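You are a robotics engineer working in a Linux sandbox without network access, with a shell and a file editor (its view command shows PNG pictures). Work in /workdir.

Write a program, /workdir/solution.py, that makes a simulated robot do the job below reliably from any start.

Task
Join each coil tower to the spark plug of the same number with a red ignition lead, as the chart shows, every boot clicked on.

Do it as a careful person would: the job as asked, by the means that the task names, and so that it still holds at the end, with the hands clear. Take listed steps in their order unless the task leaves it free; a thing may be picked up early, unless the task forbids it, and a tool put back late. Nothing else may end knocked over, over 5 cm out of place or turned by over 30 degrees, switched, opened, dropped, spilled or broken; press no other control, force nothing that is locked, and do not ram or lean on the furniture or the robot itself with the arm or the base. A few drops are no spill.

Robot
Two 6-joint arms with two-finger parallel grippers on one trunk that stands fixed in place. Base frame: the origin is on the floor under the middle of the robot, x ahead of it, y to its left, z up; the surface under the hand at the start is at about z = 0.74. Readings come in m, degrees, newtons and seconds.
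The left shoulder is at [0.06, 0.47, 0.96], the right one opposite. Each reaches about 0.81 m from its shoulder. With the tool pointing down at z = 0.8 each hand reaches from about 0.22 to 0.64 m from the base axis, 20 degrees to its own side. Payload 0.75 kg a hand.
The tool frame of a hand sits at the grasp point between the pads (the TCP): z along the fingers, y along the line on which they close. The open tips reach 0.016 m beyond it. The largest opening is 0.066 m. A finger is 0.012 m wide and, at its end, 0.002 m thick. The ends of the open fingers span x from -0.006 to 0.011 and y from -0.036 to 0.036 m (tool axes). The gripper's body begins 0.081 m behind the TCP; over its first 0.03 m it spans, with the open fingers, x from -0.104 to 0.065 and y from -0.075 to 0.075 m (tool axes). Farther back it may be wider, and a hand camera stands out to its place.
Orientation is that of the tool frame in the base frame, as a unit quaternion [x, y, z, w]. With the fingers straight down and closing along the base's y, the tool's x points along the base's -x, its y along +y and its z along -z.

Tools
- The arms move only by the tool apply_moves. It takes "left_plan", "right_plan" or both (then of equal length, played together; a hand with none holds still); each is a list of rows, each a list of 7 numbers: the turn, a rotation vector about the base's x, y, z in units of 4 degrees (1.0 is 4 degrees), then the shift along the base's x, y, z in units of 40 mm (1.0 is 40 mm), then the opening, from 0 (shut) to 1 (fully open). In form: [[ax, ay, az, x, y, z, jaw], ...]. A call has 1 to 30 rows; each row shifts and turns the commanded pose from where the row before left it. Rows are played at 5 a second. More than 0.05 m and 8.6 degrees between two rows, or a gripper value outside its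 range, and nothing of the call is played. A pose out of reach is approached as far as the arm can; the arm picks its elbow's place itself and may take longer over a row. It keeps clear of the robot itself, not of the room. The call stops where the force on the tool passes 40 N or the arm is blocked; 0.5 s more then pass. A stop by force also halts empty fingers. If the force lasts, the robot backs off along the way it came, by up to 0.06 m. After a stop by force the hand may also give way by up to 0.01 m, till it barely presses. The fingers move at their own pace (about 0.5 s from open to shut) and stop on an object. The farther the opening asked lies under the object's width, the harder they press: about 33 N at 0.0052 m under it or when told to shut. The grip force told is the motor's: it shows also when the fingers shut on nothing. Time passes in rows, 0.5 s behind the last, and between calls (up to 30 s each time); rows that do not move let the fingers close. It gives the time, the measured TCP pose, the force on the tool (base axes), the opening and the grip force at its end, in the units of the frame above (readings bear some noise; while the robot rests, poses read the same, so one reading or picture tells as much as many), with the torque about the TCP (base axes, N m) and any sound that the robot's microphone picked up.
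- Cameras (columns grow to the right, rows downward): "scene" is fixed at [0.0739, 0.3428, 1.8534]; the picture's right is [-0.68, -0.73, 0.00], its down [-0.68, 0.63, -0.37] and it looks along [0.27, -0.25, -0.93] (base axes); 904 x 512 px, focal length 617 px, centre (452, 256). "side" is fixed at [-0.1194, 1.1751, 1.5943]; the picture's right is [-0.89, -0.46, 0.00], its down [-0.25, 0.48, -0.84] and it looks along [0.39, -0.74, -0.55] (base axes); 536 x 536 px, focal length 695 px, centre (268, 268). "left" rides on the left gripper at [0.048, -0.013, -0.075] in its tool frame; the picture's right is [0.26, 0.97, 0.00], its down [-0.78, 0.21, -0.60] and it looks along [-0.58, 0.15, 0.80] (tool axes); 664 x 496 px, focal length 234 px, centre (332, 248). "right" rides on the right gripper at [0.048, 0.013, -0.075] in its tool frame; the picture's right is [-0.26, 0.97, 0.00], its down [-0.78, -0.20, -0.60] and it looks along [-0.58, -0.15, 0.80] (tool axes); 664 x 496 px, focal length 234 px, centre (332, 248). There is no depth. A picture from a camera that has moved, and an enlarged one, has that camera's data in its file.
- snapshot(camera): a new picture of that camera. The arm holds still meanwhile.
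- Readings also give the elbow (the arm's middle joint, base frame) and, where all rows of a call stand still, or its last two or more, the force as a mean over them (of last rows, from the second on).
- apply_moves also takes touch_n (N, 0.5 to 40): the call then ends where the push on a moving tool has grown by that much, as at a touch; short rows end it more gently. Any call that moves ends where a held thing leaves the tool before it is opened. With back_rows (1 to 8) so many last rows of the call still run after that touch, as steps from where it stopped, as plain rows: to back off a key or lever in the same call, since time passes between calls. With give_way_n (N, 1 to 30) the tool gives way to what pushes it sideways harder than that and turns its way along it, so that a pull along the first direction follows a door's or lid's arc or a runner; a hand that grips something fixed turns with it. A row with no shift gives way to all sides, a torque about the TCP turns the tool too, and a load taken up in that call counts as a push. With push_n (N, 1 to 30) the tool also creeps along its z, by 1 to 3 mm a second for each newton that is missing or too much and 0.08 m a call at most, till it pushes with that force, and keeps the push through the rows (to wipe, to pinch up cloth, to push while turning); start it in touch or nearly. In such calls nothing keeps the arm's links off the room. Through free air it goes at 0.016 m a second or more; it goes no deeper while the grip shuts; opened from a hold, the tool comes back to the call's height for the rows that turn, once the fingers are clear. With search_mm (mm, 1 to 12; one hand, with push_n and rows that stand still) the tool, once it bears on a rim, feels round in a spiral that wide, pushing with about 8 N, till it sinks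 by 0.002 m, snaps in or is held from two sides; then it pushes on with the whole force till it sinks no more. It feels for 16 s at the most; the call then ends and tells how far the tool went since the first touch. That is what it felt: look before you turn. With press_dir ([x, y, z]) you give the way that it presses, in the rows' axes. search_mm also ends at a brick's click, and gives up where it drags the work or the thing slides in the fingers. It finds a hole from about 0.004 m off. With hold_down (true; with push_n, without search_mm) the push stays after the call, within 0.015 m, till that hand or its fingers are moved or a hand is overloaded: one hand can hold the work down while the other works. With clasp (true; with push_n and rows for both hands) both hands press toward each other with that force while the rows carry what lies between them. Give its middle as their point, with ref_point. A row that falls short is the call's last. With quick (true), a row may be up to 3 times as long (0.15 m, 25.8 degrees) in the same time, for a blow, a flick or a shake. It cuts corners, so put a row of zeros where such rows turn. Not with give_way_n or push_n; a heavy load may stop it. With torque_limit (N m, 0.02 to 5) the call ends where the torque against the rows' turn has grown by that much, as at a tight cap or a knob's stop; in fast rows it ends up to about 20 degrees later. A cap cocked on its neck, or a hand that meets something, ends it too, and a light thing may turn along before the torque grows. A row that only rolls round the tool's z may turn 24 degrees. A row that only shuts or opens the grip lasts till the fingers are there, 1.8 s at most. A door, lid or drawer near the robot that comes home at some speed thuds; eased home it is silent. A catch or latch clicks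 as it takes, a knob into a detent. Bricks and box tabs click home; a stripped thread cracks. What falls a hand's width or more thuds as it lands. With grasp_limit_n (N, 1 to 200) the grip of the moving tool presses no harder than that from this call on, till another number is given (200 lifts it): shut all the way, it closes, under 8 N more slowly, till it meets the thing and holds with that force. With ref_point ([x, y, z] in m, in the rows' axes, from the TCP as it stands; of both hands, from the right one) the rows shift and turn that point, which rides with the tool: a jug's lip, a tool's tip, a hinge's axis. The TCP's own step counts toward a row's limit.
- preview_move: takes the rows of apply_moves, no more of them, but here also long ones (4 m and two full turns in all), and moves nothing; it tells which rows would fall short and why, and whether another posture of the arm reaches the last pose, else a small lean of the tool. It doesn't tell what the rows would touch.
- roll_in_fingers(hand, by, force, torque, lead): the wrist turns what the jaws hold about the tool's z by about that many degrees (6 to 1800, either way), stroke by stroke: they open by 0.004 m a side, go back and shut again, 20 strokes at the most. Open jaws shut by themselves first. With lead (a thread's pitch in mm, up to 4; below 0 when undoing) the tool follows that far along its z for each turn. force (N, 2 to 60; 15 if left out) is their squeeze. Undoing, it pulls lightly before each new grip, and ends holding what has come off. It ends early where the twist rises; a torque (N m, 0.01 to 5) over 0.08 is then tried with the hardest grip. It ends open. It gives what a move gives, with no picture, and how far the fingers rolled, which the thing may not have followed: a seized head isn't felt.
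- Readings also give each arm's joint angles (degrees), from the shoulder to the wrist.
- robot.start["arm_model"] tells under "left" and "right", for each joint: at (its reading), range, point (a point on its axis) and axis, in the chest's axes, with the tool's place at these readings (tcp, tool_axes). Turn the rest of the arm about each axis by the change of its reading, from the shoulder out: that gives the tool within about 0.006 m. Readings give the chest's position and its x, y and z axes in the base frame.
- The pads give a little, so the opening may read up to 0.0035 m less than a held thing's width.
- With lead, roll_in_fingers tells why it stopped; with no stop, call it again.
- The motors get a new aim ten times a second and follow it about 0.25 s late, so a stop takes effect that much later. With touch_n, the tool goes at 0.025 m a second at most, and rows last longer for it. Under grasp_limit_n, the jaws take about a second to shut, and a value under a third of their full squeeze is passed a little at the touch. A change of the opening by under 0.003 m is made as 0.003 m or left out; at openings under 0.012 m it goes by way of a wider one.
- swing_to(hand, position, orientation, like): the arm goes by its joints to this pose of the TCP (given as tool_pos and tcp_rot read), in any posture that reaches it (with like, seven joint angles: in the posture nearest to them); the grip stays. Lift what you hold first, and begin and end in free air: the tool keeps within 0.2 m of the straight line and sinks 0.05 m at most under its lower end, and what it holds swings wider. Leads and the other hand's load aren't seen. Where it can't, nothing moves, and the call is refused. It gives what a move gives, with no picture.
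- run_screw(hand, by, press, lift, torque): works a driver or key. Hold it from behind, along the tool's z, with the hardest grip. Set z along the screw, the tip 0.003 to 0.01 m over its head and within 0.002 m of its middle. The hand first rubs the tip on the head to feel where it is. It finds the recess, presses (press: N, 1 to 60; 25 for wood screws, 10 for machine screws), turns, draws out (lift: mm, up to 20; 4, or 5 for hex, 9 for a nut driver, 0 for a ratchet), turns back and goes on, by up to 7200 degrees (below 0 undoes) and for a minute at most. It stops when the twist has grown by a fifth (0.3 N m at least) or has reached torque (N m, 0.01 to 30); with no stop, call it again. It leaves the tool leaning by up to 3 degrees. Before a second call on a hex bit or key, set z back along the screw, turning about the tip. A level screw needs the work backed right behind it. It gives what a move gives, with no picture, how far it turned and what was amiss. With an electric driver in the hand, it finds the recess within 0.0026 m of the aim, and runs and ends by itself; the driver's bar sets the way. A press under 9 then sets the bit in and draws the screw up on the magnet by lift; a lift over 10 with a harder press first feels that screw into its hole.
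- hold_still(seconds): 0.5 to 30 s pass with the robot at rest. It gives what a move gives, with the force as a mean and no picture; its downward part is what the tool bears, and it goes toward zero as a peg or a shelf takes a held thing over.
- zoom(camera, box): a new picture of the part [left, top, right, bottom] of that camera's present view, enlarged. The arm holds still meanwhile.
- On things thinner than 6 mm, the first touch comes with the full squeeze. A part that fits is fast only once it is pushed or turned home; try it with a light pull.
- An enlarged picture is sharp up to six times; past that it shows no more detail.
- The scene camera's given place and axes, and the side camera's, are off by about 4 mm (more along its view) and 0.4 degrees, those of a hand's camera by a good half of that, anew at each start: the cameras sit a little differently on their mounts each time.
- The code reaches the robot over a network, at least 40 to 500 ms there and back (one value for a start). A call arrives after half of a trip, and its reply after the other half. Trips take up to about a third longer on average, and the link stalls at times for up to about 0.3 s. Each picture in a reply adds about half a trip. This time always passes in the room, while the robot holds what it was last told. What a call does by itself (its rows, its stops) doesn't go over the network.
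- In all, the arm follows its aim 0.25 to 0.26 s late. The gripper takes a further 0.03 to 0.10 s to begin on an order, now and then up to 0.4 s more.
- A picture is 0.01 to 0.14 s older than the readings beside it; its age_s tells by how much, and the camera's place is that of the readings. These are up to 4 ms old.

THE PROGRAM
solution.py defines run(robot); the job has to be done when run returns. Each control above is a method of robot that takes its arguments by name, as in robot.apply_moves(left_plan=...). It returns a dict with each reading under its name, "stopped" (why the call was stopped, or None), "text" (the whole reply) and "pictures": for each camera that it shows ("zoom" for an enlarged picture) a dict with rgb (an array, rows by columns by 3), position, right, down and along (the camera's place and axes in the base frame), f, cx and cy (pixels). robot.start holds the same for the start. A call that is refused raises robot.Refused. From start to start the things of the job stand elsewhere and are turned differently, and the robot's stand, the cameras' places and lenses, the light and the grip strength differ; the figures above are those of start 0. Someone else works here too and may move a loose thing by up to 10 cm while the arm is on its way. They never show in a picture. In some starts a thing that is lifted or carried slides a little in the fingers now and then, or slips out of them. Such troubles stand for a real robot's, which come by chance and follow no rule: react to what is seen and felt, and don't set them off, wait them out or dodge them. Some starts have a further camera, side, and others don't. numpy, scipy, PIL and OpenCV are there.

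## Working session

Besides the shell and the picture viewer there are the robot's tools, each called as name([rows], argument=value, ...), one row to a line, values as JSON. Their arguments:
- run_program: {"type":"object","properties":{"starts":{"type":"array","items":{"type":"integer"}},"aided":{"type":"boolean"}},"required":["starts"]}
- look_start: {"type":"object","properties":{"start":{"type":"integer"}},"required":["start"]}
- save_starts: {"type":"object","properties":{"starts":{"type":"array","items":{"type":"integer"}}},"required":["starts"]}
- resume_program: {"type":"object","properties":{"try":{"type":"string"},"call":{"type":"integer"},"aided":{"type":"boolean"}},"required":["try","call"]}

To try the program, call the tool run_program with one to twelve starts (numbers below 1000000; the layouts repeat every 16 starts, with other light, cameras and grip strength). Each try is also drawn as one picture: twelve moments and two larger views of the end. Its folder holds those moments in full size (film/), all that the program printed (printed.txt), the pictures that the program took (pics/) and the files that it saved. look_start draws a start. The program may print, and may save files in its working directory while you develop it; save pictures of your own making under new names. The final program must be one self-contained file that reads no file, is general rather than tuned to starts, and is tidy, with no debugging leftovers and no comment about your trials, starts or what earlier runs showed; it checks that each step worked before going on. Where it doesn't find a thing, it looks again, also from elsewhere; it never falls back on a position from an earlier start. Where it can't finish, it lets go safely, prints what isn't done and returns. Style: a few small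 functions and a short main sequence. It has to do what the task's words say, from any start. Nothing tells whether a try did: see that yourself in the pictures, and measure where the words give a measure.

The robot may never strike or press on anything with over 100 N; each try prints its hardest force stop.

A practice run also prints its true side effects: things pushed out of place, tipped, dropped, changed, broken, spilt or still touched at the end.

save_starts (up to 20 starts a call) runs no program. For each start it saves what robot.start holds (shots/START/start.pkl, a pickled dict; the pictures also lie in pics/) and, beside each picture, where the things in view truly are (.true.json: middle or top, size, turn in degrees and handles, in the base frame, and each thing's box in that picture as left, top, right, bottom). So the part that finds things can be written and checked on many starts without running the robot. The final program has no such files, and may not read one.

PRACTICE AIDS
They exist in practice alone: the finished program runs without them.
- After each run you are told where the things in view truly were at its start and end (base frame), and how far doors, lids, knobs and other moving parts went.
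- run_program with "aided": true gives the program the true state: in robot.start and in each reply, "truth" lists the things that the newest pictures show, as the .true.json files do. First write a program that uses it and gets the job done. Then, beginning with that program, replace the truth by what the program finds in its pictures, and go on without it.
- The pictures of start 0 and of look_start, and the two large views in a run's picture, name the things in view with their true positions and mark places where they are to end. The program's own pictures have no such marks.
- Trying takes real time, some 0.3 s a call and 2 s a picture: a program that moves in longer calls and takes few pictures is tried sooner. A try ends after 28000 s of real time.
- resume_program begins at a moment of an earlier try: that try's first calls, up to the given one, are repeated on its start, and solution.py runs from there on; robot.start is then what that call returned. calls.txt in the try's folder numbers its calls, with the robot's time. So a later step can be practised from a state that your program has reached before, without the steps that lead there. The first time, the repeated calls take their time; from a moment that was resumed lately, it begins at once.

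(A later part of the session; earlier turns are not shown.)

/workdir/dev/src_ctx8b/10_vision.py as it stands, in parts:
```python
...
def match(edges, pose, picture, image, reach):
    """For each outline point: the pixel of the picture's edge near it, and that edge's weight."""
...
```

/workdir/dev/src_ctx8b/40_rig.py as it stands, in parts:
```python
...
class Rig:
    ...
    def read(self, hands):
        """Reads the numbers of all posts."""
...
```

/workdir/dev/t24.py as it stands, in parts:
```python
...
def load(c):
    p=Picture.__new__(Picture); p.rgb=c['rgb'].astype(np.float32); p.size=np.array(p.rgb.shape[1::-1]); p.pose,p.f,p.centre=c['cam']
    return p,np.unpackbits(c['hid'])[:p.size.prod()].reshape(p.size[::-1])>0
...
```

```bash
cd /workdir && cat src/60_plan.py; cat dev/ed.py; cat dev/logger.py dev/full.py | head -150; ls runs | tail -30
```

```text
# ---------------------------------------------------------------- planning

def filled(*spans):
    return np.array(list(product(*[np.linspace(low, high, 2 + int((high - low) / 12)) for low, high in spans]))) * MM


FINGERS = [filled((-2 - up / 3, 8 + up / 5), (-17 - 0.42 * up, 17 + 0.42 * up), (14 - up, 14 - up)) for up in range(0, 61, 12)]
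GRIPPER = np.concatenate(FINGERS + [filled((-22, 25), (-42, 42), (-68, -46)), filled((-22, 22), (-75, 75), (-100, -68)),
                                    filled((-104, -55), (-23, 23), (-150, -98)), filled((35, 65), (-25, 25), (-95, -70))])
RIG_BOXES = [[(24, 110), (-205, 205), (-60, -41)], [(84, 500), (-205, 205), (-60, 72)], [(52, 84), (-195, -10), (-60, 46)],
             [(28, 84), (20, 190), (-60, 51)], [(-2, 52), (-176, 171), (-60, 6)]]
STAND = np.array([0.18, 0, 0.835])
TRAILING_DISTANCE = 0.19
DICE = np.random.default_rng(0)

# An errand is to seat a boot on its post or, with a wish, to lay it near that place.
Errand = namedtuple("Errand", "boot post wish cost", defaults=[None, 0])
# held is the boot's pose in the tool's frame; back is how far behind the boot's end its lead is taken.
Grasp = namedtuple("Grasp", "hand errand tool held back seats")


def chance(idle):
    """Noise on a cost, so that other ways get their turn after some steps without progress."""
    return DICE.normal(0, 0.1 * np.clip(idle - 1, 0, 4))


def hover_pose(tool):
    return frame([0, 0, 0.055] + 0.015 * unit(tool[:3, 0] * [1, 1, 0])) @ tool


def fits(hand, rig, tool, margin):
    """Whether a hand can take a pose and keep clear of the rig, its boots and the robot's stand."""
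    if not (0.22 < hand.stretch(tool) < REACH + 0.01 - margin and abs(hand.twist(tool)) < 150 and hand.wrist_bend(tool) > 7):
        return False
    boxes = np.array(RIG_BOXES + [[(-35, 30), (post.y - 10, post.y + 10), (-60, 10)] for post in rig.posts if post.booted]) * MM
    points = place(tool, GRIPPER)
    local = place(inv(rig.pose), points)
    apart = np.maximum(boxes[:, None, :, 0] - local, local - boxes[:, None, :, 1]).clip(0)
    return min(norm(apart, axis=-1).min(), (points - STAND)[:, ::2].max(1).min()) > margin


def trailing_yaw(way):
    """How far a boot is turned ahead on a way to the left, so that its lead trails and stays on the table."""
    return 40 * np.clip(way / 0.2, -1, 1)


def flat(pose):
    return np.r_[pose[:2, 3], np.radians(yaw_of(pose[:3, 0]))]


def boot_spots(view, boot):
    """Yields (cost, spot, distance from the mouth) for places on a boot where the fingers might close."""
    for cost, hold in ((0, boot.kind.hold), (0.3, boot.kind.hold + 0.01)):
        spot = ahead(boot.pose, -hold)
        beside = view.at(view.layers, laid(lattice((-8, 0, 8), (-20, -17, -14, 14, 17, 20)), flat(spot)[None]))
        across = view.at(view.layers, laid(lattice(range(-10, 11, 4), [0]), flat(spot)[None]))
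        yield cost + 2 * (1 - beside[..., GREEN_SHARE].mean()) + 2 * across[..., RED_SHARE].mean(), spot, hold


def lead_spots(view, boot):
    """The same for places on the boot's lead."""
    paths, _ = deque(view.follow(boot, 0.26), maxlen=1).pop()
    for index in range(6, 36, 3):
        (x, y, _), way = paths[0, index], paths[0, index - 2, :2] - paths[0, index + 2, :2]
        spot = frame([x, y, TABLE + 0.009], heading(yaw_of(way)))
        beside = view.at(view.layers, laid(lattice((-8, 0, 8), (-24, -19, -14, -9, 9, 14, 19, 24)), flat(spot)[None]))
        doubt = view.at(view.toll, paths[:1, :index + 3, :2]).mean()
        yield 2 + 4 * index * STEP + 8 * (1 - beside[..., GREEN_SHARE].mean()) + 4 * doubt, spot, boot.kind.length + index * STEP


def grasps(hands, errand, spots, idle):
    """Yields (cost, grasp) for the ways to take a boot at some spots. Those that can seat it come cheaper."""
    for (cost, spot, hold), hand, flip, pitch, roll in product(
            spots, hands, (0, 180), (PITCH, FAR_PITCH, 10, 0, -15), (0, -10, 10, -22, 22, -33, 33)):
        tool = grasp_pose(spot @ frame(axes=heading(flip)), pitch, roll)
        held, back = ahead(inv(grasp_pose(frame(axes=heading(flip)), pitch)), hold), max(0, hold - errand.boot.kind.length)
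        straight = errand.wish is None and hand in errand.post.hands and not back and not flip and pitch >= 10
        lean = errand.post.lean(hand, held) / MOST_LEAN if straight else np.inf
        cost += 0.3 * lean ** 4 if lean <= 1 else 1.1 + 0.4 * min(idle, 2)
        cost += flip / 400 + abs(pitch - (0 if flip else PITCH)) / 60 + abs(roll) / 100 + (roll / 30) ** 2
        yield errand.cost + cost + chance(idle), Grasp(hand, errand, tool, held, back, lean <= 1)


def best_grasp(rig, options):
    """The cheapest grasp that its hand can get at, or None."""
    for cost, grasp in sorted(options, key=lambda option: option[0]):
        if fits(grasp.hand, rig, grasp.tool, 0.006) and fits(grasp.hand, rig, hover_pose(grasp.tool), 0.003):
            note("grasp", cost, grasp)  # DEV
            return grasp
    return None


def choose_place(rig, view, grasp, anchor, idle):
    """The tool's pose for laying a boot where it lies free and a hand that serves its post can take it up.
    anchor is the post that holds the lead's other end, if any."""
    (boot, post, wish, _), giver = grasp.errand, grasp.hand
    kind, old = boot.kind, boot.pose[:2, 3]
    taker = giver if grasp.back or wish is not None or giver in post.hands else post.hands[0]
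    points = np.array(list(product(np.arange(0.27, 0.5, 0.015), np.arange(-0.51, 0.52, 0.015))))
    if grasp.back:
        way = unit(old - points)
        spots = np.c_[points + way * (grasp.back + kind.length), np.arctan2(way[:, 1], way[:, 0])]
        costs = 10 * (grasp.back + kind.length + 0.06 - norm(old - points, axis=1)).clip(0) + 0.5 * np.abs(spots[:, 2])
    else:
        spots = np.c_[np.repeat(points + [kind.hold, 0], 7, 0), np.tile(np.radians(np.arange(-45, 46, 15)), len(points))]
        points = np.repeat(points, 7, 0)
        costs = 0.5 * np.abs(spots[:, 2] - np.radians(trailing_yaw(spots[:, 1] - old[1]))) + 8 * (0.44 - spots[:, 0]).clip(0)
    for width, weight in ((24, 5), (40, 1.5)):
        ground = laid(lattice(np.linspace(-kind.length / MM - 5, 10, 12), np.linspace(-width, width, 13)), spots)
        costs += weight * (1 - view.at(view.layers, ground)[..., GREEN_SHARE].mean(1))
    costs += 0.5 * norm(spots[:, :2] - old, axis=1) if wish is None else 10 * norm(spots[:, :2] - wish[:2], axis=1)
    costs += 20 * (0.08 - view.at(view.table, spots[:, None, :2])[:, 0]).clip(0)
    if anchor:
        costs += 100 * (norm(points - anchor.pose[:2, 3], axis=1) - 0.7 * LEAD_LENGTH).clip(0)
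    fallback = None
    for x, y, yaw in spots[np.argsort(costs + [0.3 * chance(idle) for _ in costs])]:
        pose = frame([x, y, TABLE + kind.radius], heading(np.degrees(yaw)))
        tools = (leaning(pose, lean, grasp.held) for lean in (0, -12, 12, -24, 24))
        tool = next((tool for tool in tools if fits(giver, rig, tool, 0.015)), None)
        if tool is not None and fits(taker, rig, pose @ inv(usual_hold(kind)), 0.025):
            return tool
        fallback = tool if fallback is None else fallback
    if fallback is None:
        raise Trouble("there is no room to lay the boot down")
    return fallback


def effort(boot, post):
    """How hard it is to bring a boot to a post; over 1 where it has to change hands."""
    tool = boot.pose @ inv(usual_hold(boot.kind, FAR_PITCH))
    return min((hand.stretch(tool) > REACH) + post.distance(hand) ** 4 for hand in post.hands)


def choose_lead(rig, view, idle):
    """The next lead and its pair of posts. The pairs are shared out so that few boots have to change hands;
    those that do go early, while the table is free, but no lead is laid over loose boots."""
    pairs = rig.open_pairs()
    leads = view.leads(len(pairs))
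    if not leads:
        raise Trouble("no loose boot is to be seen")
    places = [[rig.local(boot.pose)[1] for boot in lead] for lead in leads]
    efforts = np.array([[sum(effort(boot, pair[boot.kind.name]) for boot in lead) for pair in pairs] for lead in leads])
    options = []
    for row, column in zip(*linear_sum_assignment(efforts * [[1 + 0.1 * abs(np.mean(ys))] for ys in places])):
        span = places[row] + [(post.y + 70 * post.kind.side) * MM for post in pairs[column].values()]
        covered = sum(min(span) < y < max(span) for other, ys in enumerate(places) if other != row for y in ys)
        urgency = efforts[row, column] - 2 * covered - abs(np.mean(places[row])) + 1.5 * chance(idle)
        options.append((urgency, leads[row], pairs[column]))
    note("leads", options, places)  # DEV
    return max(options, key=lambda option: option[0])[1:]


def first_errands(rig, lead, pair):
    """What may be done next with a loose lead. The boot that has to cross over goes first, unless seating it would
    drag the other under a seated lead: then it is left well to one side of the other's post while that is served.
    A boot that is hard to get at is drawn out by the other."""
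    side = np.sign(sum(rig.local(boot.pose)[1] for boot in lead))
    errands = [Errand(boot, pair[boot.kind.name]) for boot in sorted(lead, key=lambda boot: side * boot.kind.side)]
    if len(errands) == 1:
        return errands
    far, near = errands
    if any(post.booted and side * (post.y - far.post.y) * MM > TRAILING_DISTANCE for post in rig.posts):
        outside = side * (rig.local(far.boot.pose)[1] - near.post.y * MM)
        if outside < -0.07 or (outside > TRAILING_DISTANCE and near.post.hands[0] in far.post.hands):
            errands.reverse()
        elif near.post.hands[0] in far.post.hands:
            errands[0] = far._replace(wish=place(near.post.pose, [-0.05, -0.14 * side, 0]))
    first, other = errands
    return [first, other._replace(wish=other.boot.pose[:3, 3] + [-0.12, 0.04 * side, 0], cost=1.2)]
def sub(path, pairs):
    s=open(path).read()
    for a,b in pairs:
        assert s.count(a)==1,(path,a,s.count(a)); s=s.replace(a,b)
    open(path,'w').write(s)
def between(path, start, end, new):
    s=open(path).read(); a=s.index(start); b=s.index(end,a) if end else len(s); open(path,'w').write(s[:a]+new+s[b:])


import pickle, time
np.set_printoptions(precision=4, suppress=True, linewidth=200)
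class Logged:
    def __init__(s, robot):
        s.r, s.start, s.Refused, s.log = robot, robot.start, robot.Refused, []
    def __getattr__(s, name):
        def call(**kw):
            r = getattr(s.r, name)(**kw)
            s.log.append((name, kw, {k: v for k, v in r.items() if k != 'pictures'}))
            if r.get('stopped'): print('STOP', len(s.log), r['stopped'])
            return r
        return call
    def save(s): pickle.dump((s.log, {k: v for k, v in s.start.items() if k != 'pictures'}), open('log.pkl', 'wb'))
def ypr(T):
    e = Rotation.from_matrix(T[:3, :3]).as_euler('ZXY', degrees=True); return np.round([e[0], -e[2], e[1]], 1)
def show(h, tag=''):
    print(tag, len(h.robot.log), h.name, 't', h.reply['time_s'], h.pose[:3, 3], ypr(h.pose @ DOWN), 'F', h.reading('force'), 'w', h.opening, h.reading('joint angles'))
def dump(im, name): cv2.imwrite(name, im)
def draw(parts,T,pic,hid=None,im=None,gamma=.7):
    if im is None: im=np.ascontiguousarray((255*(pic.rgb/255)**gamma).astype(np.uint8)[:,:,::-1])
    e=outline(parts,T,pic,hid)
    if len(e.points):
        t,w=match(e,T,pic,pic.blurred(.8),3);J,m=misfit(T,pic,e,t)
        for q,a,b in zip(pic.pixels(place(T,e.points[:,:3])),w,m): cv2.circle(im,tuple(np.round(q).astype(int)),1,(0,255,255) if a>.3 and abs(b)<1.2 else (255,0,255),-1)
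    return im
def run(robot):
    robot = Logged(robot)
    try: experiment(robot)
    finally: robot.save()
N = [0]
def rel(A, B):
    D = inv(A) @ B; return f'{np.round(D[:3, 3] * 1000, 1)} {ypr(D)}'
def dbg(im, tag):
    N[0] += 1; cv2.imwrite(f'd{N[0]:03d}_{tag}.jpg', im); return N[0]
def note(what, *a):
    if what == 'sight':
        spot, fit, pic, hid, rig, h = a; P = inv(rig.pose) @ spot
        print('sight', dbg(draw(rig.shape(), fit.pose, pic, hid), 'sight'), h.name[0], round(P[1, 3] * 1000), round(fit.share, 2), rel(rig.pose @ P, fit.pose @ P), np.round(np.degrees(h.offsets[:7]), 1))
    elif what == 'digits': print('sight digits', np.round(a[0].ratings, 2))
    else: note2(what, *a)
def paint(o):
    L = o.layers; grid = np.mgrid[:520, :1040].transpose(1, 2, 0) * CELL + CORNER; im = np.zeros((520, 1040, 3), np.uint8)
    for p, h in o.views[::-1]:
        px = p.pixels(np.dstack([grid, np.full(grid.shape[:2], LEAD_LEVEL)])); m = p.holds(px, -1); im[m] = sample(p.rgb, px)[m][:, ::-1]
    c = lambda p: tuple(int(v) for v in np.round((np.asarray(p)[:2] - CORNER) / CELL)[::-1])
    for b in o.boots: cv2.arrowedLine(im, c(place(b.pose, [-b.kind.length, 0, 0])), c(b.pose[:3, 3]), (255, 255, 0) if b.kind is GREY else (0, 255, 255), 1)
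    return im, c
def crop(im): return np.ascontiguousarray(im[::-1, ::-1][130:500, 120:-120])
S = {'boots': []}
def note2(what, *a):
    if what == 'boot': S['boots'].append(f'{a[0].name[0]}{a[2].max():.2f}')
    if what == 'view':
        view, robot = a; im, c = paint(view)
        print('\nVIEW', dbg(crop(im), 'view'), 'call', len(robot.log), 't', robot.log[-1][2].get('time_s'), ' '.join(S['boots']), 'views', len(view.views), 'chk', *S.get('chk', [])); S['boots'] = []; S['chk'] = []
    if what == 'partner':
        view, ends, other, costs, totals = a; im, c = paint(view)
        n = 0
        for i, e in enumerate(ends if other else []):
            j = np.argmin(totals[:-1]) if i == 0 else costs[i].argmin()
            cv2.polylines(im, [np.array([c(q) for q in view.dev[id(e), j]])], False, (255, 255, 255) if i == 0 else (255, 0, 0), 1)
            if i == 0: n = (len(view.dev[id(e), j]) - 1) * STEP
        print('partner', dbg(crop(im), 'partner'), np.round(costs[0], 1), 'totals', np.round(np.array(totals) - min(totals), 1), 'len', round(n, 3))
    if what == 'check' and (a[0].booted or a[1] > .2): S.setdefault('chk', []).append(f"{'+' if a[0].booted else '-'}{a[1]:.2f}")
    if what == 'grasp':
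        S['cost'] = a[0]
    if what == 'goal':
        g, post, goal = a; B = goal @ g.held
        print('grasp', g.hand.name[0], post, 'c', round(S.get('cost', 0), 1), f'back {g.back:.2f}' if g.back else '', '' if g.errand.wish is None else f'wish {np.round(g.errand.wish[:2], 2)}', np.round(g.errand.boot.pose[:2, 3], 2), ypr(g.tool @ DOWN).round(), 'SEAT' if g.seats else f'LAY {np.round(B[:2, 3], 2)} {ypr(B)[0]}')
    if what == 'leads':
        print('partner leads', *[f"{u:.1f}:#{p['tower'].number}{np.round(ys, 2)}" for (u, l, p), ys in zip(*a)])
    if what == 'fit':
        tag, shape, guess, score, fit, pic, hid, extra = a
        print(tag, dbg(draw(shape, fit.pose, pic, hid), tag), round(score, 2), round(fit.share, 2), rel(guess, fit.pose), extra)
    if what == 'pose':
        tag, h, goal = a; print(tag, len(h.robot.log), rel(goal @ DOWN, h.pose @ DOWN) if tag == 'down' else '', 'z', round(h.pose[2, 3], 4), 'w', h.opening, h.reading('force'))
    if what == 'aim':
        rig, post, fit, pic, hid = a; P = frame([0, post.y * MM, 0])
        print('aim', dbg(draw(rig.shape(), fit.pose, pic, hid), 'aim'), post, round(fit.share, 2), rel(rig.pose @ P, fit.pose @ P))
    if what == 'push':
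        f, h, post, held = a; B = inv(post.pose) @ h.pose @ held
        print('  push', len(h.robot.log), f, np.round(B[:3, 3] * 1000, 1), ypr(B), h.reading('force'), h.opening, h.reply.get('heard') or '')
def experiment(robot): real_run(robot)
def experiment(robot):
    import sys, io
    out, sys.stdout = sys.stdout, io.StringIO()
    try: real_run(robot)
    finally:
        text, sys.stdout = sys.stdout.getvalue(), out
        open('trace.txt', 'w').write(text)
        keep = [l[:60] for l in text.split('\n') if l and not l.lstrip().startswith(('sight', 'VIEW', 'grasp ', 'lying', 'down', 'lifted', 'held', 'aim', 'push', 'partner'))]
        print('views', text.count('VIEW'), 'snaps', text.count(' snap'), '|', ' | '.join(keep[-12:]))
        import re
        print('snap at', *[m for m in re.findall(r'push \d+ (\d+) .* snap', text)], '| held by tail', text.count('PRESS_ON'))
_press_on = press_on
def press_on(post): print('PRESS_ON', post); _press_on(post)
_lay_anew = lay_anew
def lay_anew(rig, view, g): print('TAKE_OFF' if g.errand.post.booted else 'HOIST', g.errand.post); _lay_anew(rig, view, g)
028_start73
028_start74
028_start75
028_start78
028_start79
029_start0
029_start12
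030_start79
031_start80
031_start81
031_start82
031_start83
031_start84
031_start85
031_start86
031_start87
031_start88
031_start89
031_start90
031_start91
032_start100
032_start103
032_start106
032_start107
032_start92
032_start93
032_start94
032_start95
032_start97
032_start98
```

```bash
cd /workdir && grep -n -A26 "PRESS_ON" runs/032_start100/trace.txt | cut -c1-150 | head -120
```

```text
243:PRESS_ON plug 1
244-  push 468 2 [22.4  2.2  0.7] [ 0.3 -0.2  0.2] [-5.5 -3.7 -0.8] 0.0112 
245-  push 469 4 [22.3  2.1  0.6] [ 0.3 -0.2  0.2] [-6.8 -1.7  0.7] 0.0112 
246-  push 470 6 [22.3  2.1  0.5] [ 0.2 -0.4  0.2] [-7.6 -1.5  1.1] 0.0112 
247-  push 471 8 [22.4  2.1  0.4] [ 0.2 -0.4  0.2] [-10.   -2.2   0.8] 0.0112 
248-  push 472 10 [22.4  2.1  0.3] [ 0.3 -0.4  0.2] [-13.4  -5.8   2.5] 0.0112 
249-  push 473 12 [22.4  2.   0.3] [ 0.3 -0.4  0.2] [-13.8  -3.9   0. ] 0.0112 
250-  push 474 14 [22.6  2.   0.3] [ 0.2 -0.2  0.2] [-15.6  -3.4   0.9] 0.0112 
251-  push 475 16 [22.7  1.8  0.3] [ 0.1 -0.2  0.1] [-23.5  -7.    1.4] 0.0112 
252-  push 476 18 [22.7  1.9  0.2] [ 0.1 -0.2  0.1] [-18.   -0.3   1.3] 0.0112 
253-  push 477 20 [22.8  1.9  0.2] [ 0.1 -0.2  0.1] [-22.9  -2.1   0.9] 0.0112 
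254-  push 478 22 [23.2  1.7  0. ] [ 0.1 -0.2  0.1] [-26.8  -8.4   1.3] 0.0112 
255-  push 479 24 [23.5  1.8  0. ] [-0.  -0.2  0.2] [-20.9  -0.6  -1. ] 0.0112 
256-  push 480 26 [23.6  1.9  0. ] [-0.  -0.2  0.3] [-23.7  -5.7  -0.5] 0.0112 
257-  push 481 28 [23.7  1.9 -0.1] [ 0.1 -0.2  0.1] [-24.5  -3.6  -1.1] 0.0112 
258-  push 482 30 [23.6  1.9 -0.2] [ 0.2 -0.2  0.1] [-26.4  -8.4  -0.4] 0.0112 
259-  push 483 32 [23.9  1.9 -0.2] [ 0.3 -0.1 -0. ] [-26.3  -5.5  -0.5] 0.0112 
260-  push 484 34 [24.   1.9 -0.2] [ 0.3 -0.1 -0. ] [-27.2  -6.5  -2. ] 0.0112 
261-  push 485 36 [24.4  2.1 -0. ] [ 0.3  0.  -0. ] [-26.9  -5.1  -2.8] 0.0112 
262-  push 486 38 [24.6  2.3  0.1] [ 0.5  0.1 -0.1] [-29.4  -9.4  -0.8] 0.0112 
263-  push 487 40 [25.3  2.4  0.1] [ 0.7  0.5 -0.3] [-31.7 -12.4  -1. ] 0.0112 
264-  push 488 42 [25.7  2.5  0.1] [ 0.8  0.6 -0.5] [-31.3 -11.6  -1.4] 0.0112 
265-  push 489 44 [26.1  2.4  0.2] [ 0.9  0.7 -0.5] [-33.3 -15.2  -1.7] 0.0112 
266-  push 490 0 [26.1  2.5 -0.9] [0.4 0.1 0.2] [-3.7 -3.7  1.7] 0.0112 
267:PRESS_ON plug 1
268-  push 502 2 [21.2  1.9  0.4] [-0.2 -0.2  0.1] [-4.  -2.1  1.1] 0.0056 
269-  push 503 4 [21.4  2.1  0.4] [-0.  -0.2  0.1] [-5.4 -0.3  1.7] 0.0056 
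270-  push 504 6 [21.4  2.1  0.3] [-0.  -0.2  0.1] [-8.2 -1.4  0.7] 0.0056 
271-  push 505 8 [21.4  2.3  0.2] [-0.  -0.2  0.3] [-9.7  1.3  1. ] 0.0056 
272-  push 506 10 [21.4  2.   0.1] [-0.2 -0.4  0.1] [-11.9  -3.    0.7] 0.0056 
273-  push 507 12 [21.4  1.8 -0. ] [-0.4 -0.4  0.2] [-17.4  -5.7   1.2] 0.0056 
274-  push 508 14 [21.5  1.8 -0. ] [-0.3 -0.4  0.1] [-14.7  -1.8   0.9] 0.0056 
275-  push 509 16 [21.5  1.9 -0.1] [-0.2 -0.3  0.1] [-19.9  -4.8   0.9] 0.0056 
276-  push 510 18 [21.6  2.  -0.1] [-0.2 -0.4  0.1] [-21.1  -4.8  -0.5] 0.0056 
277-  push 511 20 [21.7  1.7 -0.1] [-0.4 -0.4  0.1] [-21.9  -3.    0.5] 0.0056 
278-  push 512 22 [21.7  1.7 -0.1] [-0.4 -0.4  0.1] [-22.4  -3.6   0.5] 0.0056 
279-  push 513 24 [21.8  1.9 -0.2] [-0.3 -0.4  0.1] [-24.3  -3.9   0.7] 0.0056 
280-  push 514 26 [21.8  1.9 -0.2] [-0.3 -0.4  0.1] [-25.9  -7.6   0.9] 0.0056 
281-  push 515 28 [22.   2.  -0.2] [-0.3 -0.4  0.1] [-26.9  -5.8   0.3] 0.0056 
282-  push 516 30 [22.1  2.  -0.2] [-0.2 -0.2 -0.1] [-28.5 -10.4   0.7] 0.0056 
283-  push 517 32 [22.4  2.1 -0.3] [-0.1 -0.2 -0.1] [-27.5  -7.2  -0.6] 0.0056 
284-  push 518 34 [22.8  2.4 -0.2] [-0.2 -0.1  0.1] [-26.2  -1.5  -0.4] 0.0058 
285-  push 519 36 [23.3  2.4  0.1] [-0.2 -0.   0.1] [-27.   -7.6  -1.2] 0.0058 
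286-  push 520 38 [23.6  2.6  0.1] [ 0.2  0.1 -0.1] [-32.5 -12.6  -1. ] 0.0058 
287-  push 521 40 [24.1  2.6  0.3] [ 0.1  0.2 -0.2] [-30.3  -9.8  -1.4] 0.0058 
288-  push 522 42 [24.6  2.7  0.6] [ 0.4  0.5 -0.3] [-30.1  -8.6  -3. ] 0.0058 
289-  push 523 44 [25.1  3.1  0.6] [ 0.8  0.6 -0.5] [-33.4 -15.3  -1. ] 0.0058 
290-  push 524 0 [25.   2.2 -1.3] [ 0.1 -0.1  0. ] [-1.7 -1.1  1.2] 0.0056 
291:PRESS_ON plug 1
292-  push 536 2 [22.8  2.1  0.6] [ 0.3 -0.  -0. ] [-3.9 -3.3  1.4] 0.0058 
293-  push 537 4 [23.   2.4  0.3] [ 0.3 -0.1  0.1] [-6.8 -3.7  1.5] 0.0058 
294-  push 538 6 [23.3  2.3  0.3] [ 0.2 -0.1  0.1] [-9.7 -5.7  0.4] 0.0058 
295-  push 539 8 [23.6  2.5  0.3] [ 0.1 -0.   0.2] [-9.7 -1.6 -0.5] 0.0058 
296-  push 540 10 [23.8  2.5  0. ] [ 0.2 -0.   0.1] [-14.6  -7.4   0.7] 0.0058 
297-  push 541 12 [24.5  3.   0.6] [0.2 0.1 0.2] [-14.4  -3.8   1.1] 0.0058 
298-  push 542 14 [24.7  3.   0.3] [ 0.2 -0.   0.1] [-14.7  -1.2   0.7] 0.0058 
299-  push 543 16 [24.9  2.8  0.3] [ 0.2 -0.   0.1] [-20.9  -6.7   1.4] 0.0058 
300-  push 544 18 [24.9  2.7 -0.1] [ 0.2 -0.   0.1] [-19.8  -0.8   0.8] 0.0058 
301-  push 545 20 [25.1  2.5 -0.2] [ 0.2 -0.1  0. ] [-26.   -7.8   1.5] 0.0058 
302-  push 546 22 [25.2  2.9 -0.2] [0.2 0.  0.1] [-21.6  -1.9   1.6] 0.0058 
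303-  push 547 24 [25.3  3.  -0.1] [0.3 0.  0.1] [-24.3  -3.8   1. ] 0.0058 
304-  push 548 26 [25.3  3.  -0.1] [0.3 0.  0.1] [-25.8  -7.    0. ] 0.0058 
305-  push 549 28 [25.4  2.8 -0.2] [ 0.2  0.  -0. ] [-29.4 -10.8   2. ] 0.0058 
306-  push 550 30 [26.   3.1 -0.5] [ 0.  -0.  -0.1] [-26.3  -5.2   0.3] 0.006 snap
307-  push 551 32 [26.1  3.3 -0.5] [0.2 0.1 0. ] [-25.1  -2.2   0.8] 0.006 
308-  push 552 0 [24.1  3.6 -1.8] [ 0.2 -0.4  0. ] [-5.7 -6.8  2.6] 0.0058 
309-All four leads are clicked on.
```

```bash
cd /workdir && grep -n -B28 -A26 "PRESS_ON" runs/032_start107/trace.txt | cut -c1-150 | head -130
```

```text
145-  push 279 20 [23.6  1.4 -0.3] [0.6 0.2 0.2] [-20.7  -0.7  -1.2] 0.0169 
146-  push 280 22 [24.8  1.5 -0.4] [0.5 0.2 0. ] [-25.8  -5.5  -0.2] 0.0169 
147-  push 281 24 [27.   1.6 -0.3] [1.  0.3 0.2] [-24.8  -1.5  -4.1] 0.0169 
148-  push 282 26 [30.3  1.5 -0.3] [0.8 0.3 0.2] [-24.1  -1.5  -3.6] 0.0169 snap
149-  push 283 28 [32.2  1.8 -0.3] [0.7 0.6 0.1] [-31.7  -4.8  -1.7] 0.0169 
150-  push 284 0 [32.1  0.9  0.2] [0.5 0.3 0.2] [-2.8 -1.3  2.2] 0.0169 
151-
152-VIEW 40 call 293 t None p1.00 t1.00 t0.96 views 4 chk +1.00 +1.00 -1.00 +1.00 +1.00 +1.00
153-partner 41 [59.3  3.7] totals [73.4  0.  56.3] len 0.498
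154-grasp r tower 2 c 0.6   [ 0.51 -0.06] [ -8.  30. -10.] SEAT
155-lying 42 0.71 0.76 [-3.4  3.5  4.4] [ 1.2 -4.1  0.2] False
156-down 299 [-1.3  1.9 -2. ] [-0.1  0.1  0.4] z 0.7619 w 0.0295 [-3.4 -1.7  5.7]
157-lifted 301  z 0.8178 w 0.0184 [ 0.7  1.  -2.3]
158-held 43 0.48 0.25 [12.7 -0.7 19.4] [-2.  22.2  0.7] 0.04
159-the boot does not lie right in the fingers
160-
161-VIEW 44 call 318 t None p1.00 t1.00 t0.98 views 4 chk +1.00 +1.00 +1.00 +1.00 +1.00
162-partner 45 [59.3  3.6] totals [73.5  0.  56.4] len 0.498
163-grasp l tower 2 c 0.1   [0.45 0.05] [30. 22.  0.] SEAT
164-lying 46 0.83 0.85 [0.2 2.  0.9] [ 4.7 -5.9 -0. ] True
165-down 328 [ 4.6 -0.   9.2] [0.  0.2 0. ] z 0.7712 w 0.0295 [-0.3 -0.5  2.9]
166-lifted 330  z 0.8209 w 0.0184 [ 1.1  0.2 -3.2]
167-held 47 0.59 0.51 [ 0.2 -0.3 -5.6] [ 0.5  9.1 -0.1] 0.0
168-aim 48 tower 2 0.57 [ 0.5 -0.3  0.6] [0.  0.2 0. ]
169-  push 341 2 [ 1.1 -3.4 -2.2] [ -0.2  -0.3 -14.1] [-5.   0.8  1.6] 0.0184 
170-  push 342 4 [ 7.9 -0.8  0. ] [ -0.2   0.4 -14.2] [-5.2  4.9  2.2] 0.0166 
171-STOP 343 stopped in row 1 (left hand): the held thing left the tool; the commanded pose is now the measured one
172-  push 344 0 [ 9.2 -2.2  3.9] [ -0.2   0.7 -14.7] [ 4.4 -5.1  2.8] 0.0 
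173:PRESS_ON tower 2
174-  push 356 2 [13.4 -2.   1.9] [-0.2  0.2  0.1] [-2.5  0.3  1.1] 0.0 
175-  push 357 4 [13.9 -2.7  2.1] [-0.4  0.3 -0. ] [-6.9  3.7  1. ] 0.0 
176-  push 358 6 [36.2 16.5  6.8] [1.8 1.  0.3] [-5.1  9.5  1.1] 0.0 
177-  push 359 0 [21.6  3.1  3.8] [0.4 0.5 0.3] [-2.2  2.7  2.3] 0.0 
178:PRESS_ON tower 2
179-  push 371 2 [20.6  5.4  2.8] [ 0.6  0.3 -0.4] [-4.   5.5  1. ] 0.0 
180-  push 372 4 [31.9 10.9  2.8] [ 1.2  0.6 -0.6] [-5.2  8.1  2. ] 0.0 
181-  push 373 0 [24.7  4.   0.7] [ 0.3  0.1 -0.3] [-5.6  7.6  1.3] 0.0 
182-
183-VIEW 49 call 382 t None t1.00 t1.00 p1.00 views 4 chk +1.00 +1.00 +1.00 +1.00 +1.00 +1.00 +1.00 +1.00 +0.98 +1.00 +1.00 +1.00 +1.00 +1.00 +0.12 +1
184-partner 50 [ 3.6 59.5] totals [ 0.  73.9 56.4] len 0.498
185-grasp r tower 2 c 0.4   [0.51 0.02] [22. 30.  0.] SEAT
186-lying 51 0.76 0.83 [-3.5  1.2  2.6] [-1.  -3.4 -0. ] False
187-down 388 [-2.8  1.8 -3. ] [0.1 0.2 0.1] z 0.7586 w 0.0295 [-6.5 -6.2  6.9]
188-lifted 390  z 0.8197 w 0.0184 [ 0.2  0.5 -2.5]
189-held 52 0.42 0.14 [11.7 -0.9 18.6] [-1.4 20.5  0.5] 0.03
190-the boot does not lie right in the fingers
191-
192-VIEW 53 call 407 t None p1.00 t1.00 t0.93 views 4 chk +1.00 +1.00 +1.00 +1.00 +1.00
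193-partner 54 [59.1  3.4] totals [73.6  0.  56.6] len 0.498
194-grasp l tower 2 c 0.4   [0.45 0.05] [38. 22.  0.] SEAT
195-lying 55 0.8 0.77 [-3.1 -0.8  2.9] [-1.5 -6.8 -0.3] True
196-down 417 [4.3 1.3 8.2] [-0.1  0.5  0.3] z 0.7724 w 0.0295 [-1.3  3.5  3. ]
197-lifted 419  z 0.8217 w 0.0187 [-0.3 -0.1 -3.1]
198-held 56 0.61 0.48 [ 0.4 -0.5 -5. ] [-0.6 12.2  0.1] 0.0
199-the boot does not lie right in the fingers
200-
201-VIEW 57 call 436 t None p1.00 t1.00 t1.00 views 4 chk +1.00 +1.00 +1.00 +1.00 +1.00
202-partner 58 [59.4  3.6] totals [73.7  0.  56.4] len 0.498
203-grasp r tower 2 c -0.1   [0.46 0.04] [30. 22.  0.] SEAT
204-lying 59 0.8 0.86 [-4.3  3.7  2.1] [ 3.2 -4.9 -0.1] False
```

```bash
cd /workdir && python3 - <<'E'
import re,glob
for f in sorted(glob.glob('runs/03[12]*/trace.txt')):
    L=open(f).read().split('\n')
    for i,l in enumerate(L):
        m=re.match(r'\s+push (\d+) (\d+) \[(.*?)\] \[(.*?)\] \[(.*?)\]',l)
        if m and int(m[2])>16 and -float(m[5].split()[0])<10: print(f[5:18],l)
E
grep -n -B26 "PRESS_ON" runs/032_start100/trace.txt | head -30 | cut -c1-140
```

```text
032_start100/   push 444 22 [22.9 -0.7  0.9] [-0.1 -0.1 -3.8] [-7.   9.1 -0.5] 0.017 
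032_start100/   push 445 24 [22.9 -0.7  0.9] [-0.1 -0.1 -3.8] [-1.1 -0.6 -0.2] 0.017 
032_start100/   push 446 26 [23.  -0.8  0.9] [-0.5  0.4 -3.5] [ 1.5 -3.2  1.8] 0.017 
032_start100/   push 447 28 [23.  -0.8  0.9] [-0.5  0.4 -3.5] [-4.9  6.1  1.6] 0.017 
032_start100/   push 448 30 [23.  -0.8  0.8] [-0.6  0.5 -3.3] [-0.1 -2.5  1.4] 0.017 
032_start100/   push 449 32 [23.  -0.8  0.8] [-0.6  0.5 -3.3] [-3.   1.   1.8] 0.017 
032_start100/   push 450 34 [22.9 -1.   0.9] [-0.8  0.6 -3.3] [-4.8  3.6 -3.9] 0.017 
032_start100/   push 451 36 [22.9 -1.   1. ] [-0.8  0.7 -3.3] [-5.2  4.5 -3.8] 0.017 
032_start100/   push 452 38 [23.  -1.   1.2] [-0.9  1.  -3. ] [-2.1  0.1 -3.4] 0.017 
032_start100/   push 453 40 [23.  -1.1  1.2] [-1.  1. -3.] [-6.2  3.5 -3.7] 0.017 
032_start100/   push 454 42 [22.9 -1.1  1.3] [-1.   1.  -2.9] [-6.8  6.3 -5.3] 0.017 
032_start100/   push 455 44 [22.9 -1.3  1.6] [-1.3  1.4 -2.6] [-6.   7.1 -5.6] 0.017 
032_start97/t   push 76 32 [49.9 -3.  12.2] [0.2 3.  1.1] [-3.8  3.5  0.7] 0.0 
217-lifted 423  z 0.8342 w 0.0119 [-0.8  0.6 -3.5]
218-held 57 0.67 0.7 [-1.3  0.3 -0.8] [ 0.1  0.3 -0. ] 0.01
219-aim 58 plug 1 0.76 [ 1.5 -0.5 -0.1] [-0.1  0.1  0.1]
220-  push 434 2 [7.3 0.9 0.8] [ 0.2  0.1 -4.5] [-6.7  5.8  2.4] 0.017 
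221-  push 435 4 [ 8.9 -0.3  0.3] [ 0.1  0.1 -4.2] [-9.6 10.3  0.8] 0.017 
222-  push 436 6 [11.2 -0.8  0.3] [-0.2  0.2 -4.3] [-10.9   6.4   0.6] 0.017 
223-  push 437 8 [14.6 -0.8  0.6] [ 0.   0.5 -4.6] [-14.2   8.6   0.5] 0.017 
224-  push 438 10 [18.6 -1.   0.5] [-0.2  0.4 -4.3] [-14.6   7.5  -0.6] 0.017 
225-  push 439 12 [21.7 -1.4  0.6] [-0.2  0.4 -4.3] [-18.9   9.9   1.9] 0.017 
226-  push 440 14 [22.7 -1.5  0.5] [-0.1  0.  -4.1] [-22.3   9.3   4.2] 0.017 
227-  push 441 16 [22.8 -1.5  0.5] [ 0.  -0.1 -4.1] [-26.1  13.7   4.5] 0.017 
228-  push 442 18 [22.9 -1.5  0.4] [ 0.  -0.1 -4.1] [-27.1  12.2   4.3] 0.017 
229-  push 443 20 [23.2 -1.6  0.4] [-0.1 -0.1 -4.1] [-30.6  14.8   2.8] 0.017 
230-  push 444 22 [22.9 -0.7  0.9] [-0.1 -0.1 -3.8] [-7.   9.1 -0.5] 0.017 
231-  push 445 24 [22.9 -0.7  0.9] [-0.1 -0.1 -3.8] [-1.1 -0.6 -0.2] 0.017 
232-  push 446 26 [23.  -0.8  0.9] [-0.5  0.4 -3.5] [ 1.5 -3.2  1.8] 0.017 
233-  push 447 28 [23.  -0.8  0.9] [-0.5  0.4 -3.5] [-4.9  6.1  1.6] 0.017 
234-  push 448 30 [23.  -0.8  0.8] [-0.6  0.5 -3.3] [-0.1 -2.5  1.4] 0.017 
235-  push 449 32 [23.  -0.8  0.8] [-0.6  0.5 -3.3] [-3.   1.   1.8] 0.017 
236-  push 450 34 [22.9 -1.   0.9] [-0.8  0.6 -3.3] [-4.8  3.6 -3.9] 0.017 
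237-  push 451 36 [22.9 -1.   1. ] [-0.8  0.7 -3.3] [-5.2  4.5 -3.8] 0.017 
238-  push 452 38 [23.  -1.   1.2] [-0.9  1.  -3. ] [-2.1  0.1 -3.4] 0.017 
239-  push 453 40 [23.  -1.1  1.2] [-1.  1. -3.] [-6.2  3.5 -3.7] 0.017 
240-  push 454 42 [22.9 -1.1  1.3] [-1.   1.  -2.9] [-6.8  6.3 -5.3] 0.017 
241-  push 455 44 [22.9 -1.3  1.6] [-1.3  1.4 -2.6] [-6.   7.1 -5.6] 0.017 
242-  push 456 0 [22.6 -1.6  0.6] [ 0.6 -0.7 -2.5] [ 0.7 22.5  9.2] 0.017 
243:PRESS_ON plug 1
244-  push 468 2 [22.4  2.2  0.7] [ 0.3 -0.2  0.2] [-5.5 -3.7 -0.8] 0.0112 
245-  push 469 4 [22.3  2.1  0.6] [ 0.3 -0.2  0.2] [-6.8 -1.7  0.7] 0.0112 
246-  push 470 6 [22.3  2.1  0.5] [ 0.2 -0.4  0.2] [-7.6 -1.5  1.1] 0.0112 
```

```bash
cd /workdir && python3 - <<'E'
import pickle
log,_=pickle.load(open('runs/032_start100/log.pkl','rb'))
for i in range(441,447):
    n,kw,r=log[i]; print(i+1,n,r['time_s'],r['stopped'],r['text'][:420].replace('\n',' | '));print()
E
```

```text
442 apply_moves 611.1 None time_s: 611.1 | left_tool_pos: [0.4524, -0.0127, 0.8003] | left_tcp_rot: [0.036, 0.981, -0.02, 0.191] | left_force: [-27.1, 12.2, 4.3] | left_moment: [0.14, 0.21, 0.0] | left_gripper_width: 0.017 | left_grasp_force: 25.3 | left_joint angles: [56.1, 56.5, 0.0, 51.1, -19.1, 58.6, 59.8] | left_elbow: [0.2179, 0.235, 1.0762] | right_tool_pos: [0.0692, -0.195, 1.0347] | right_tcp_rot: [-0.015, 0.993, 0.011, 0.116] | right_force: [0.4, 4.2, 0.8

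443 apply_moves 612.2 None time_s: 612.2 | left_tool_pos: [0.4527, -0.0127, 0.8003] | left_tcp_rot: [0.037, 0.981, -0.02, 0.191] | left_force: [-30.6, 14.8, 2.8] | left_moment: [-0.06, -0.02, 0.01] | left_gripper_width: 0.017 | left_grasp_force: 25.3 | left_joint angles: [56.0, 56.6, 0.0, 50.9, -19.1, 58.7, 59.7] | left_elbow: [0.218, 0.235, 1.075] | right_tool_pos: [0.0692, -0.195, 1.0347] | right_tcp_rot: [-0.015, 0.993, 0.011, 0.116] | right_force: [0.0, 4.2, 1.

444 apply_moves 613.8 None time_s: 613.8 | left_tool_pos: [0.4524, -0.0118, 0.8008] | left_tcp_rot: [0.037, 0.981, -0.018, 0.191] | left_force: [-7.0, 9.1, -0.5] | left_moment: [-0.07, -0.12, -0.05] | left_gripper_width: 0.017 | left_grasp_force: 25.5 | left_joint angles: [56.0, 56.6, 0.0, 50.9, -19.1, 59.0, 59.7] | left_elbow: [0.2181, 0.2349, 1.0761] | right_tool_pos: [0.0691, -0.195, 1.0347] | right_tcp_rot: [-0.015, 0.993, 0.011, 0.116] | right_force: [0.6, -0.

445 apply_moves 614.9 None time_s: 614.9 | left_tool_pos: [0.4524, -0.0118, 0.8008] | left_tcp_rot: [0.037, 0.981, -0.018, 0.191] | left_force: [-1.1, -0.6, -0.2] | left_moment: [0.05, 0.09, 0.11] | left_gripper_width: 0.017 | left_grasp_force: 25.5 | left_joint angles: [56.0, 56.6, 0.0, 50.9, -19.1, 58.9, 59.6] | left_elbow: [0.2181, 0.2349, 1.0761] | right_tool_pos: [0.0691, -0.195, 1.0347] | right_tcp_rot: [-0.015, 0.993, 0.011, 0.116] | right_force: [0.0, 0.0, 

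446 apply_moves 616.0 None time_s: 616.0 | left_tool_pos: [0.4524, -0.0118, 0.8005] | left_tcp_rot: [0.041, 0.98, -0.016, 0.195] | left_force: [1.5, -3.2, 1.8] | left_moment: [0.09, 0.17, 0.08] | left_gripper_width: 0.017 | left_grasp_force: 24.8 | left_joint angles: [56.2, 56.5, 0.0, 51.1, -19.8, 58.8, 59.7] | left_elbow: [0.2181, 0.2349, 1.0761] | right_tool_pos: [0.0691, -0.195, 1.0347] | right_tcp_rot: [-0.015, 0.993, 0.011, 0.116] | right_force: [-0.1, 0.0, -0

447 apply_moves 617.1 None time_s: 617.1 | left_tool_pos: [0.4524, -0.0118, 0.8005] | left_tcp_rot: [0.041, 0.98, -0.016, 0.195] | left_force: [-4.9, 6.1, 1.6] | left_moment: [-0.06, -0.01, 0.04] | left_gripper_width: 0.017 | left_grasp_force: 24.5 | left_joint angles: [56.2, 56.6, 0.0, 51.0, -19.8, 58.8, 59.7] | left_elbow: [0.2181, 0.2349, 1.0761] | right_tool_pos: [0.0691, -0.195, 1.0347] | right_tcp_rot: [-0.015, 0.993, 0.011, 0.116] | right_force: [-0.4, -0.7,
```

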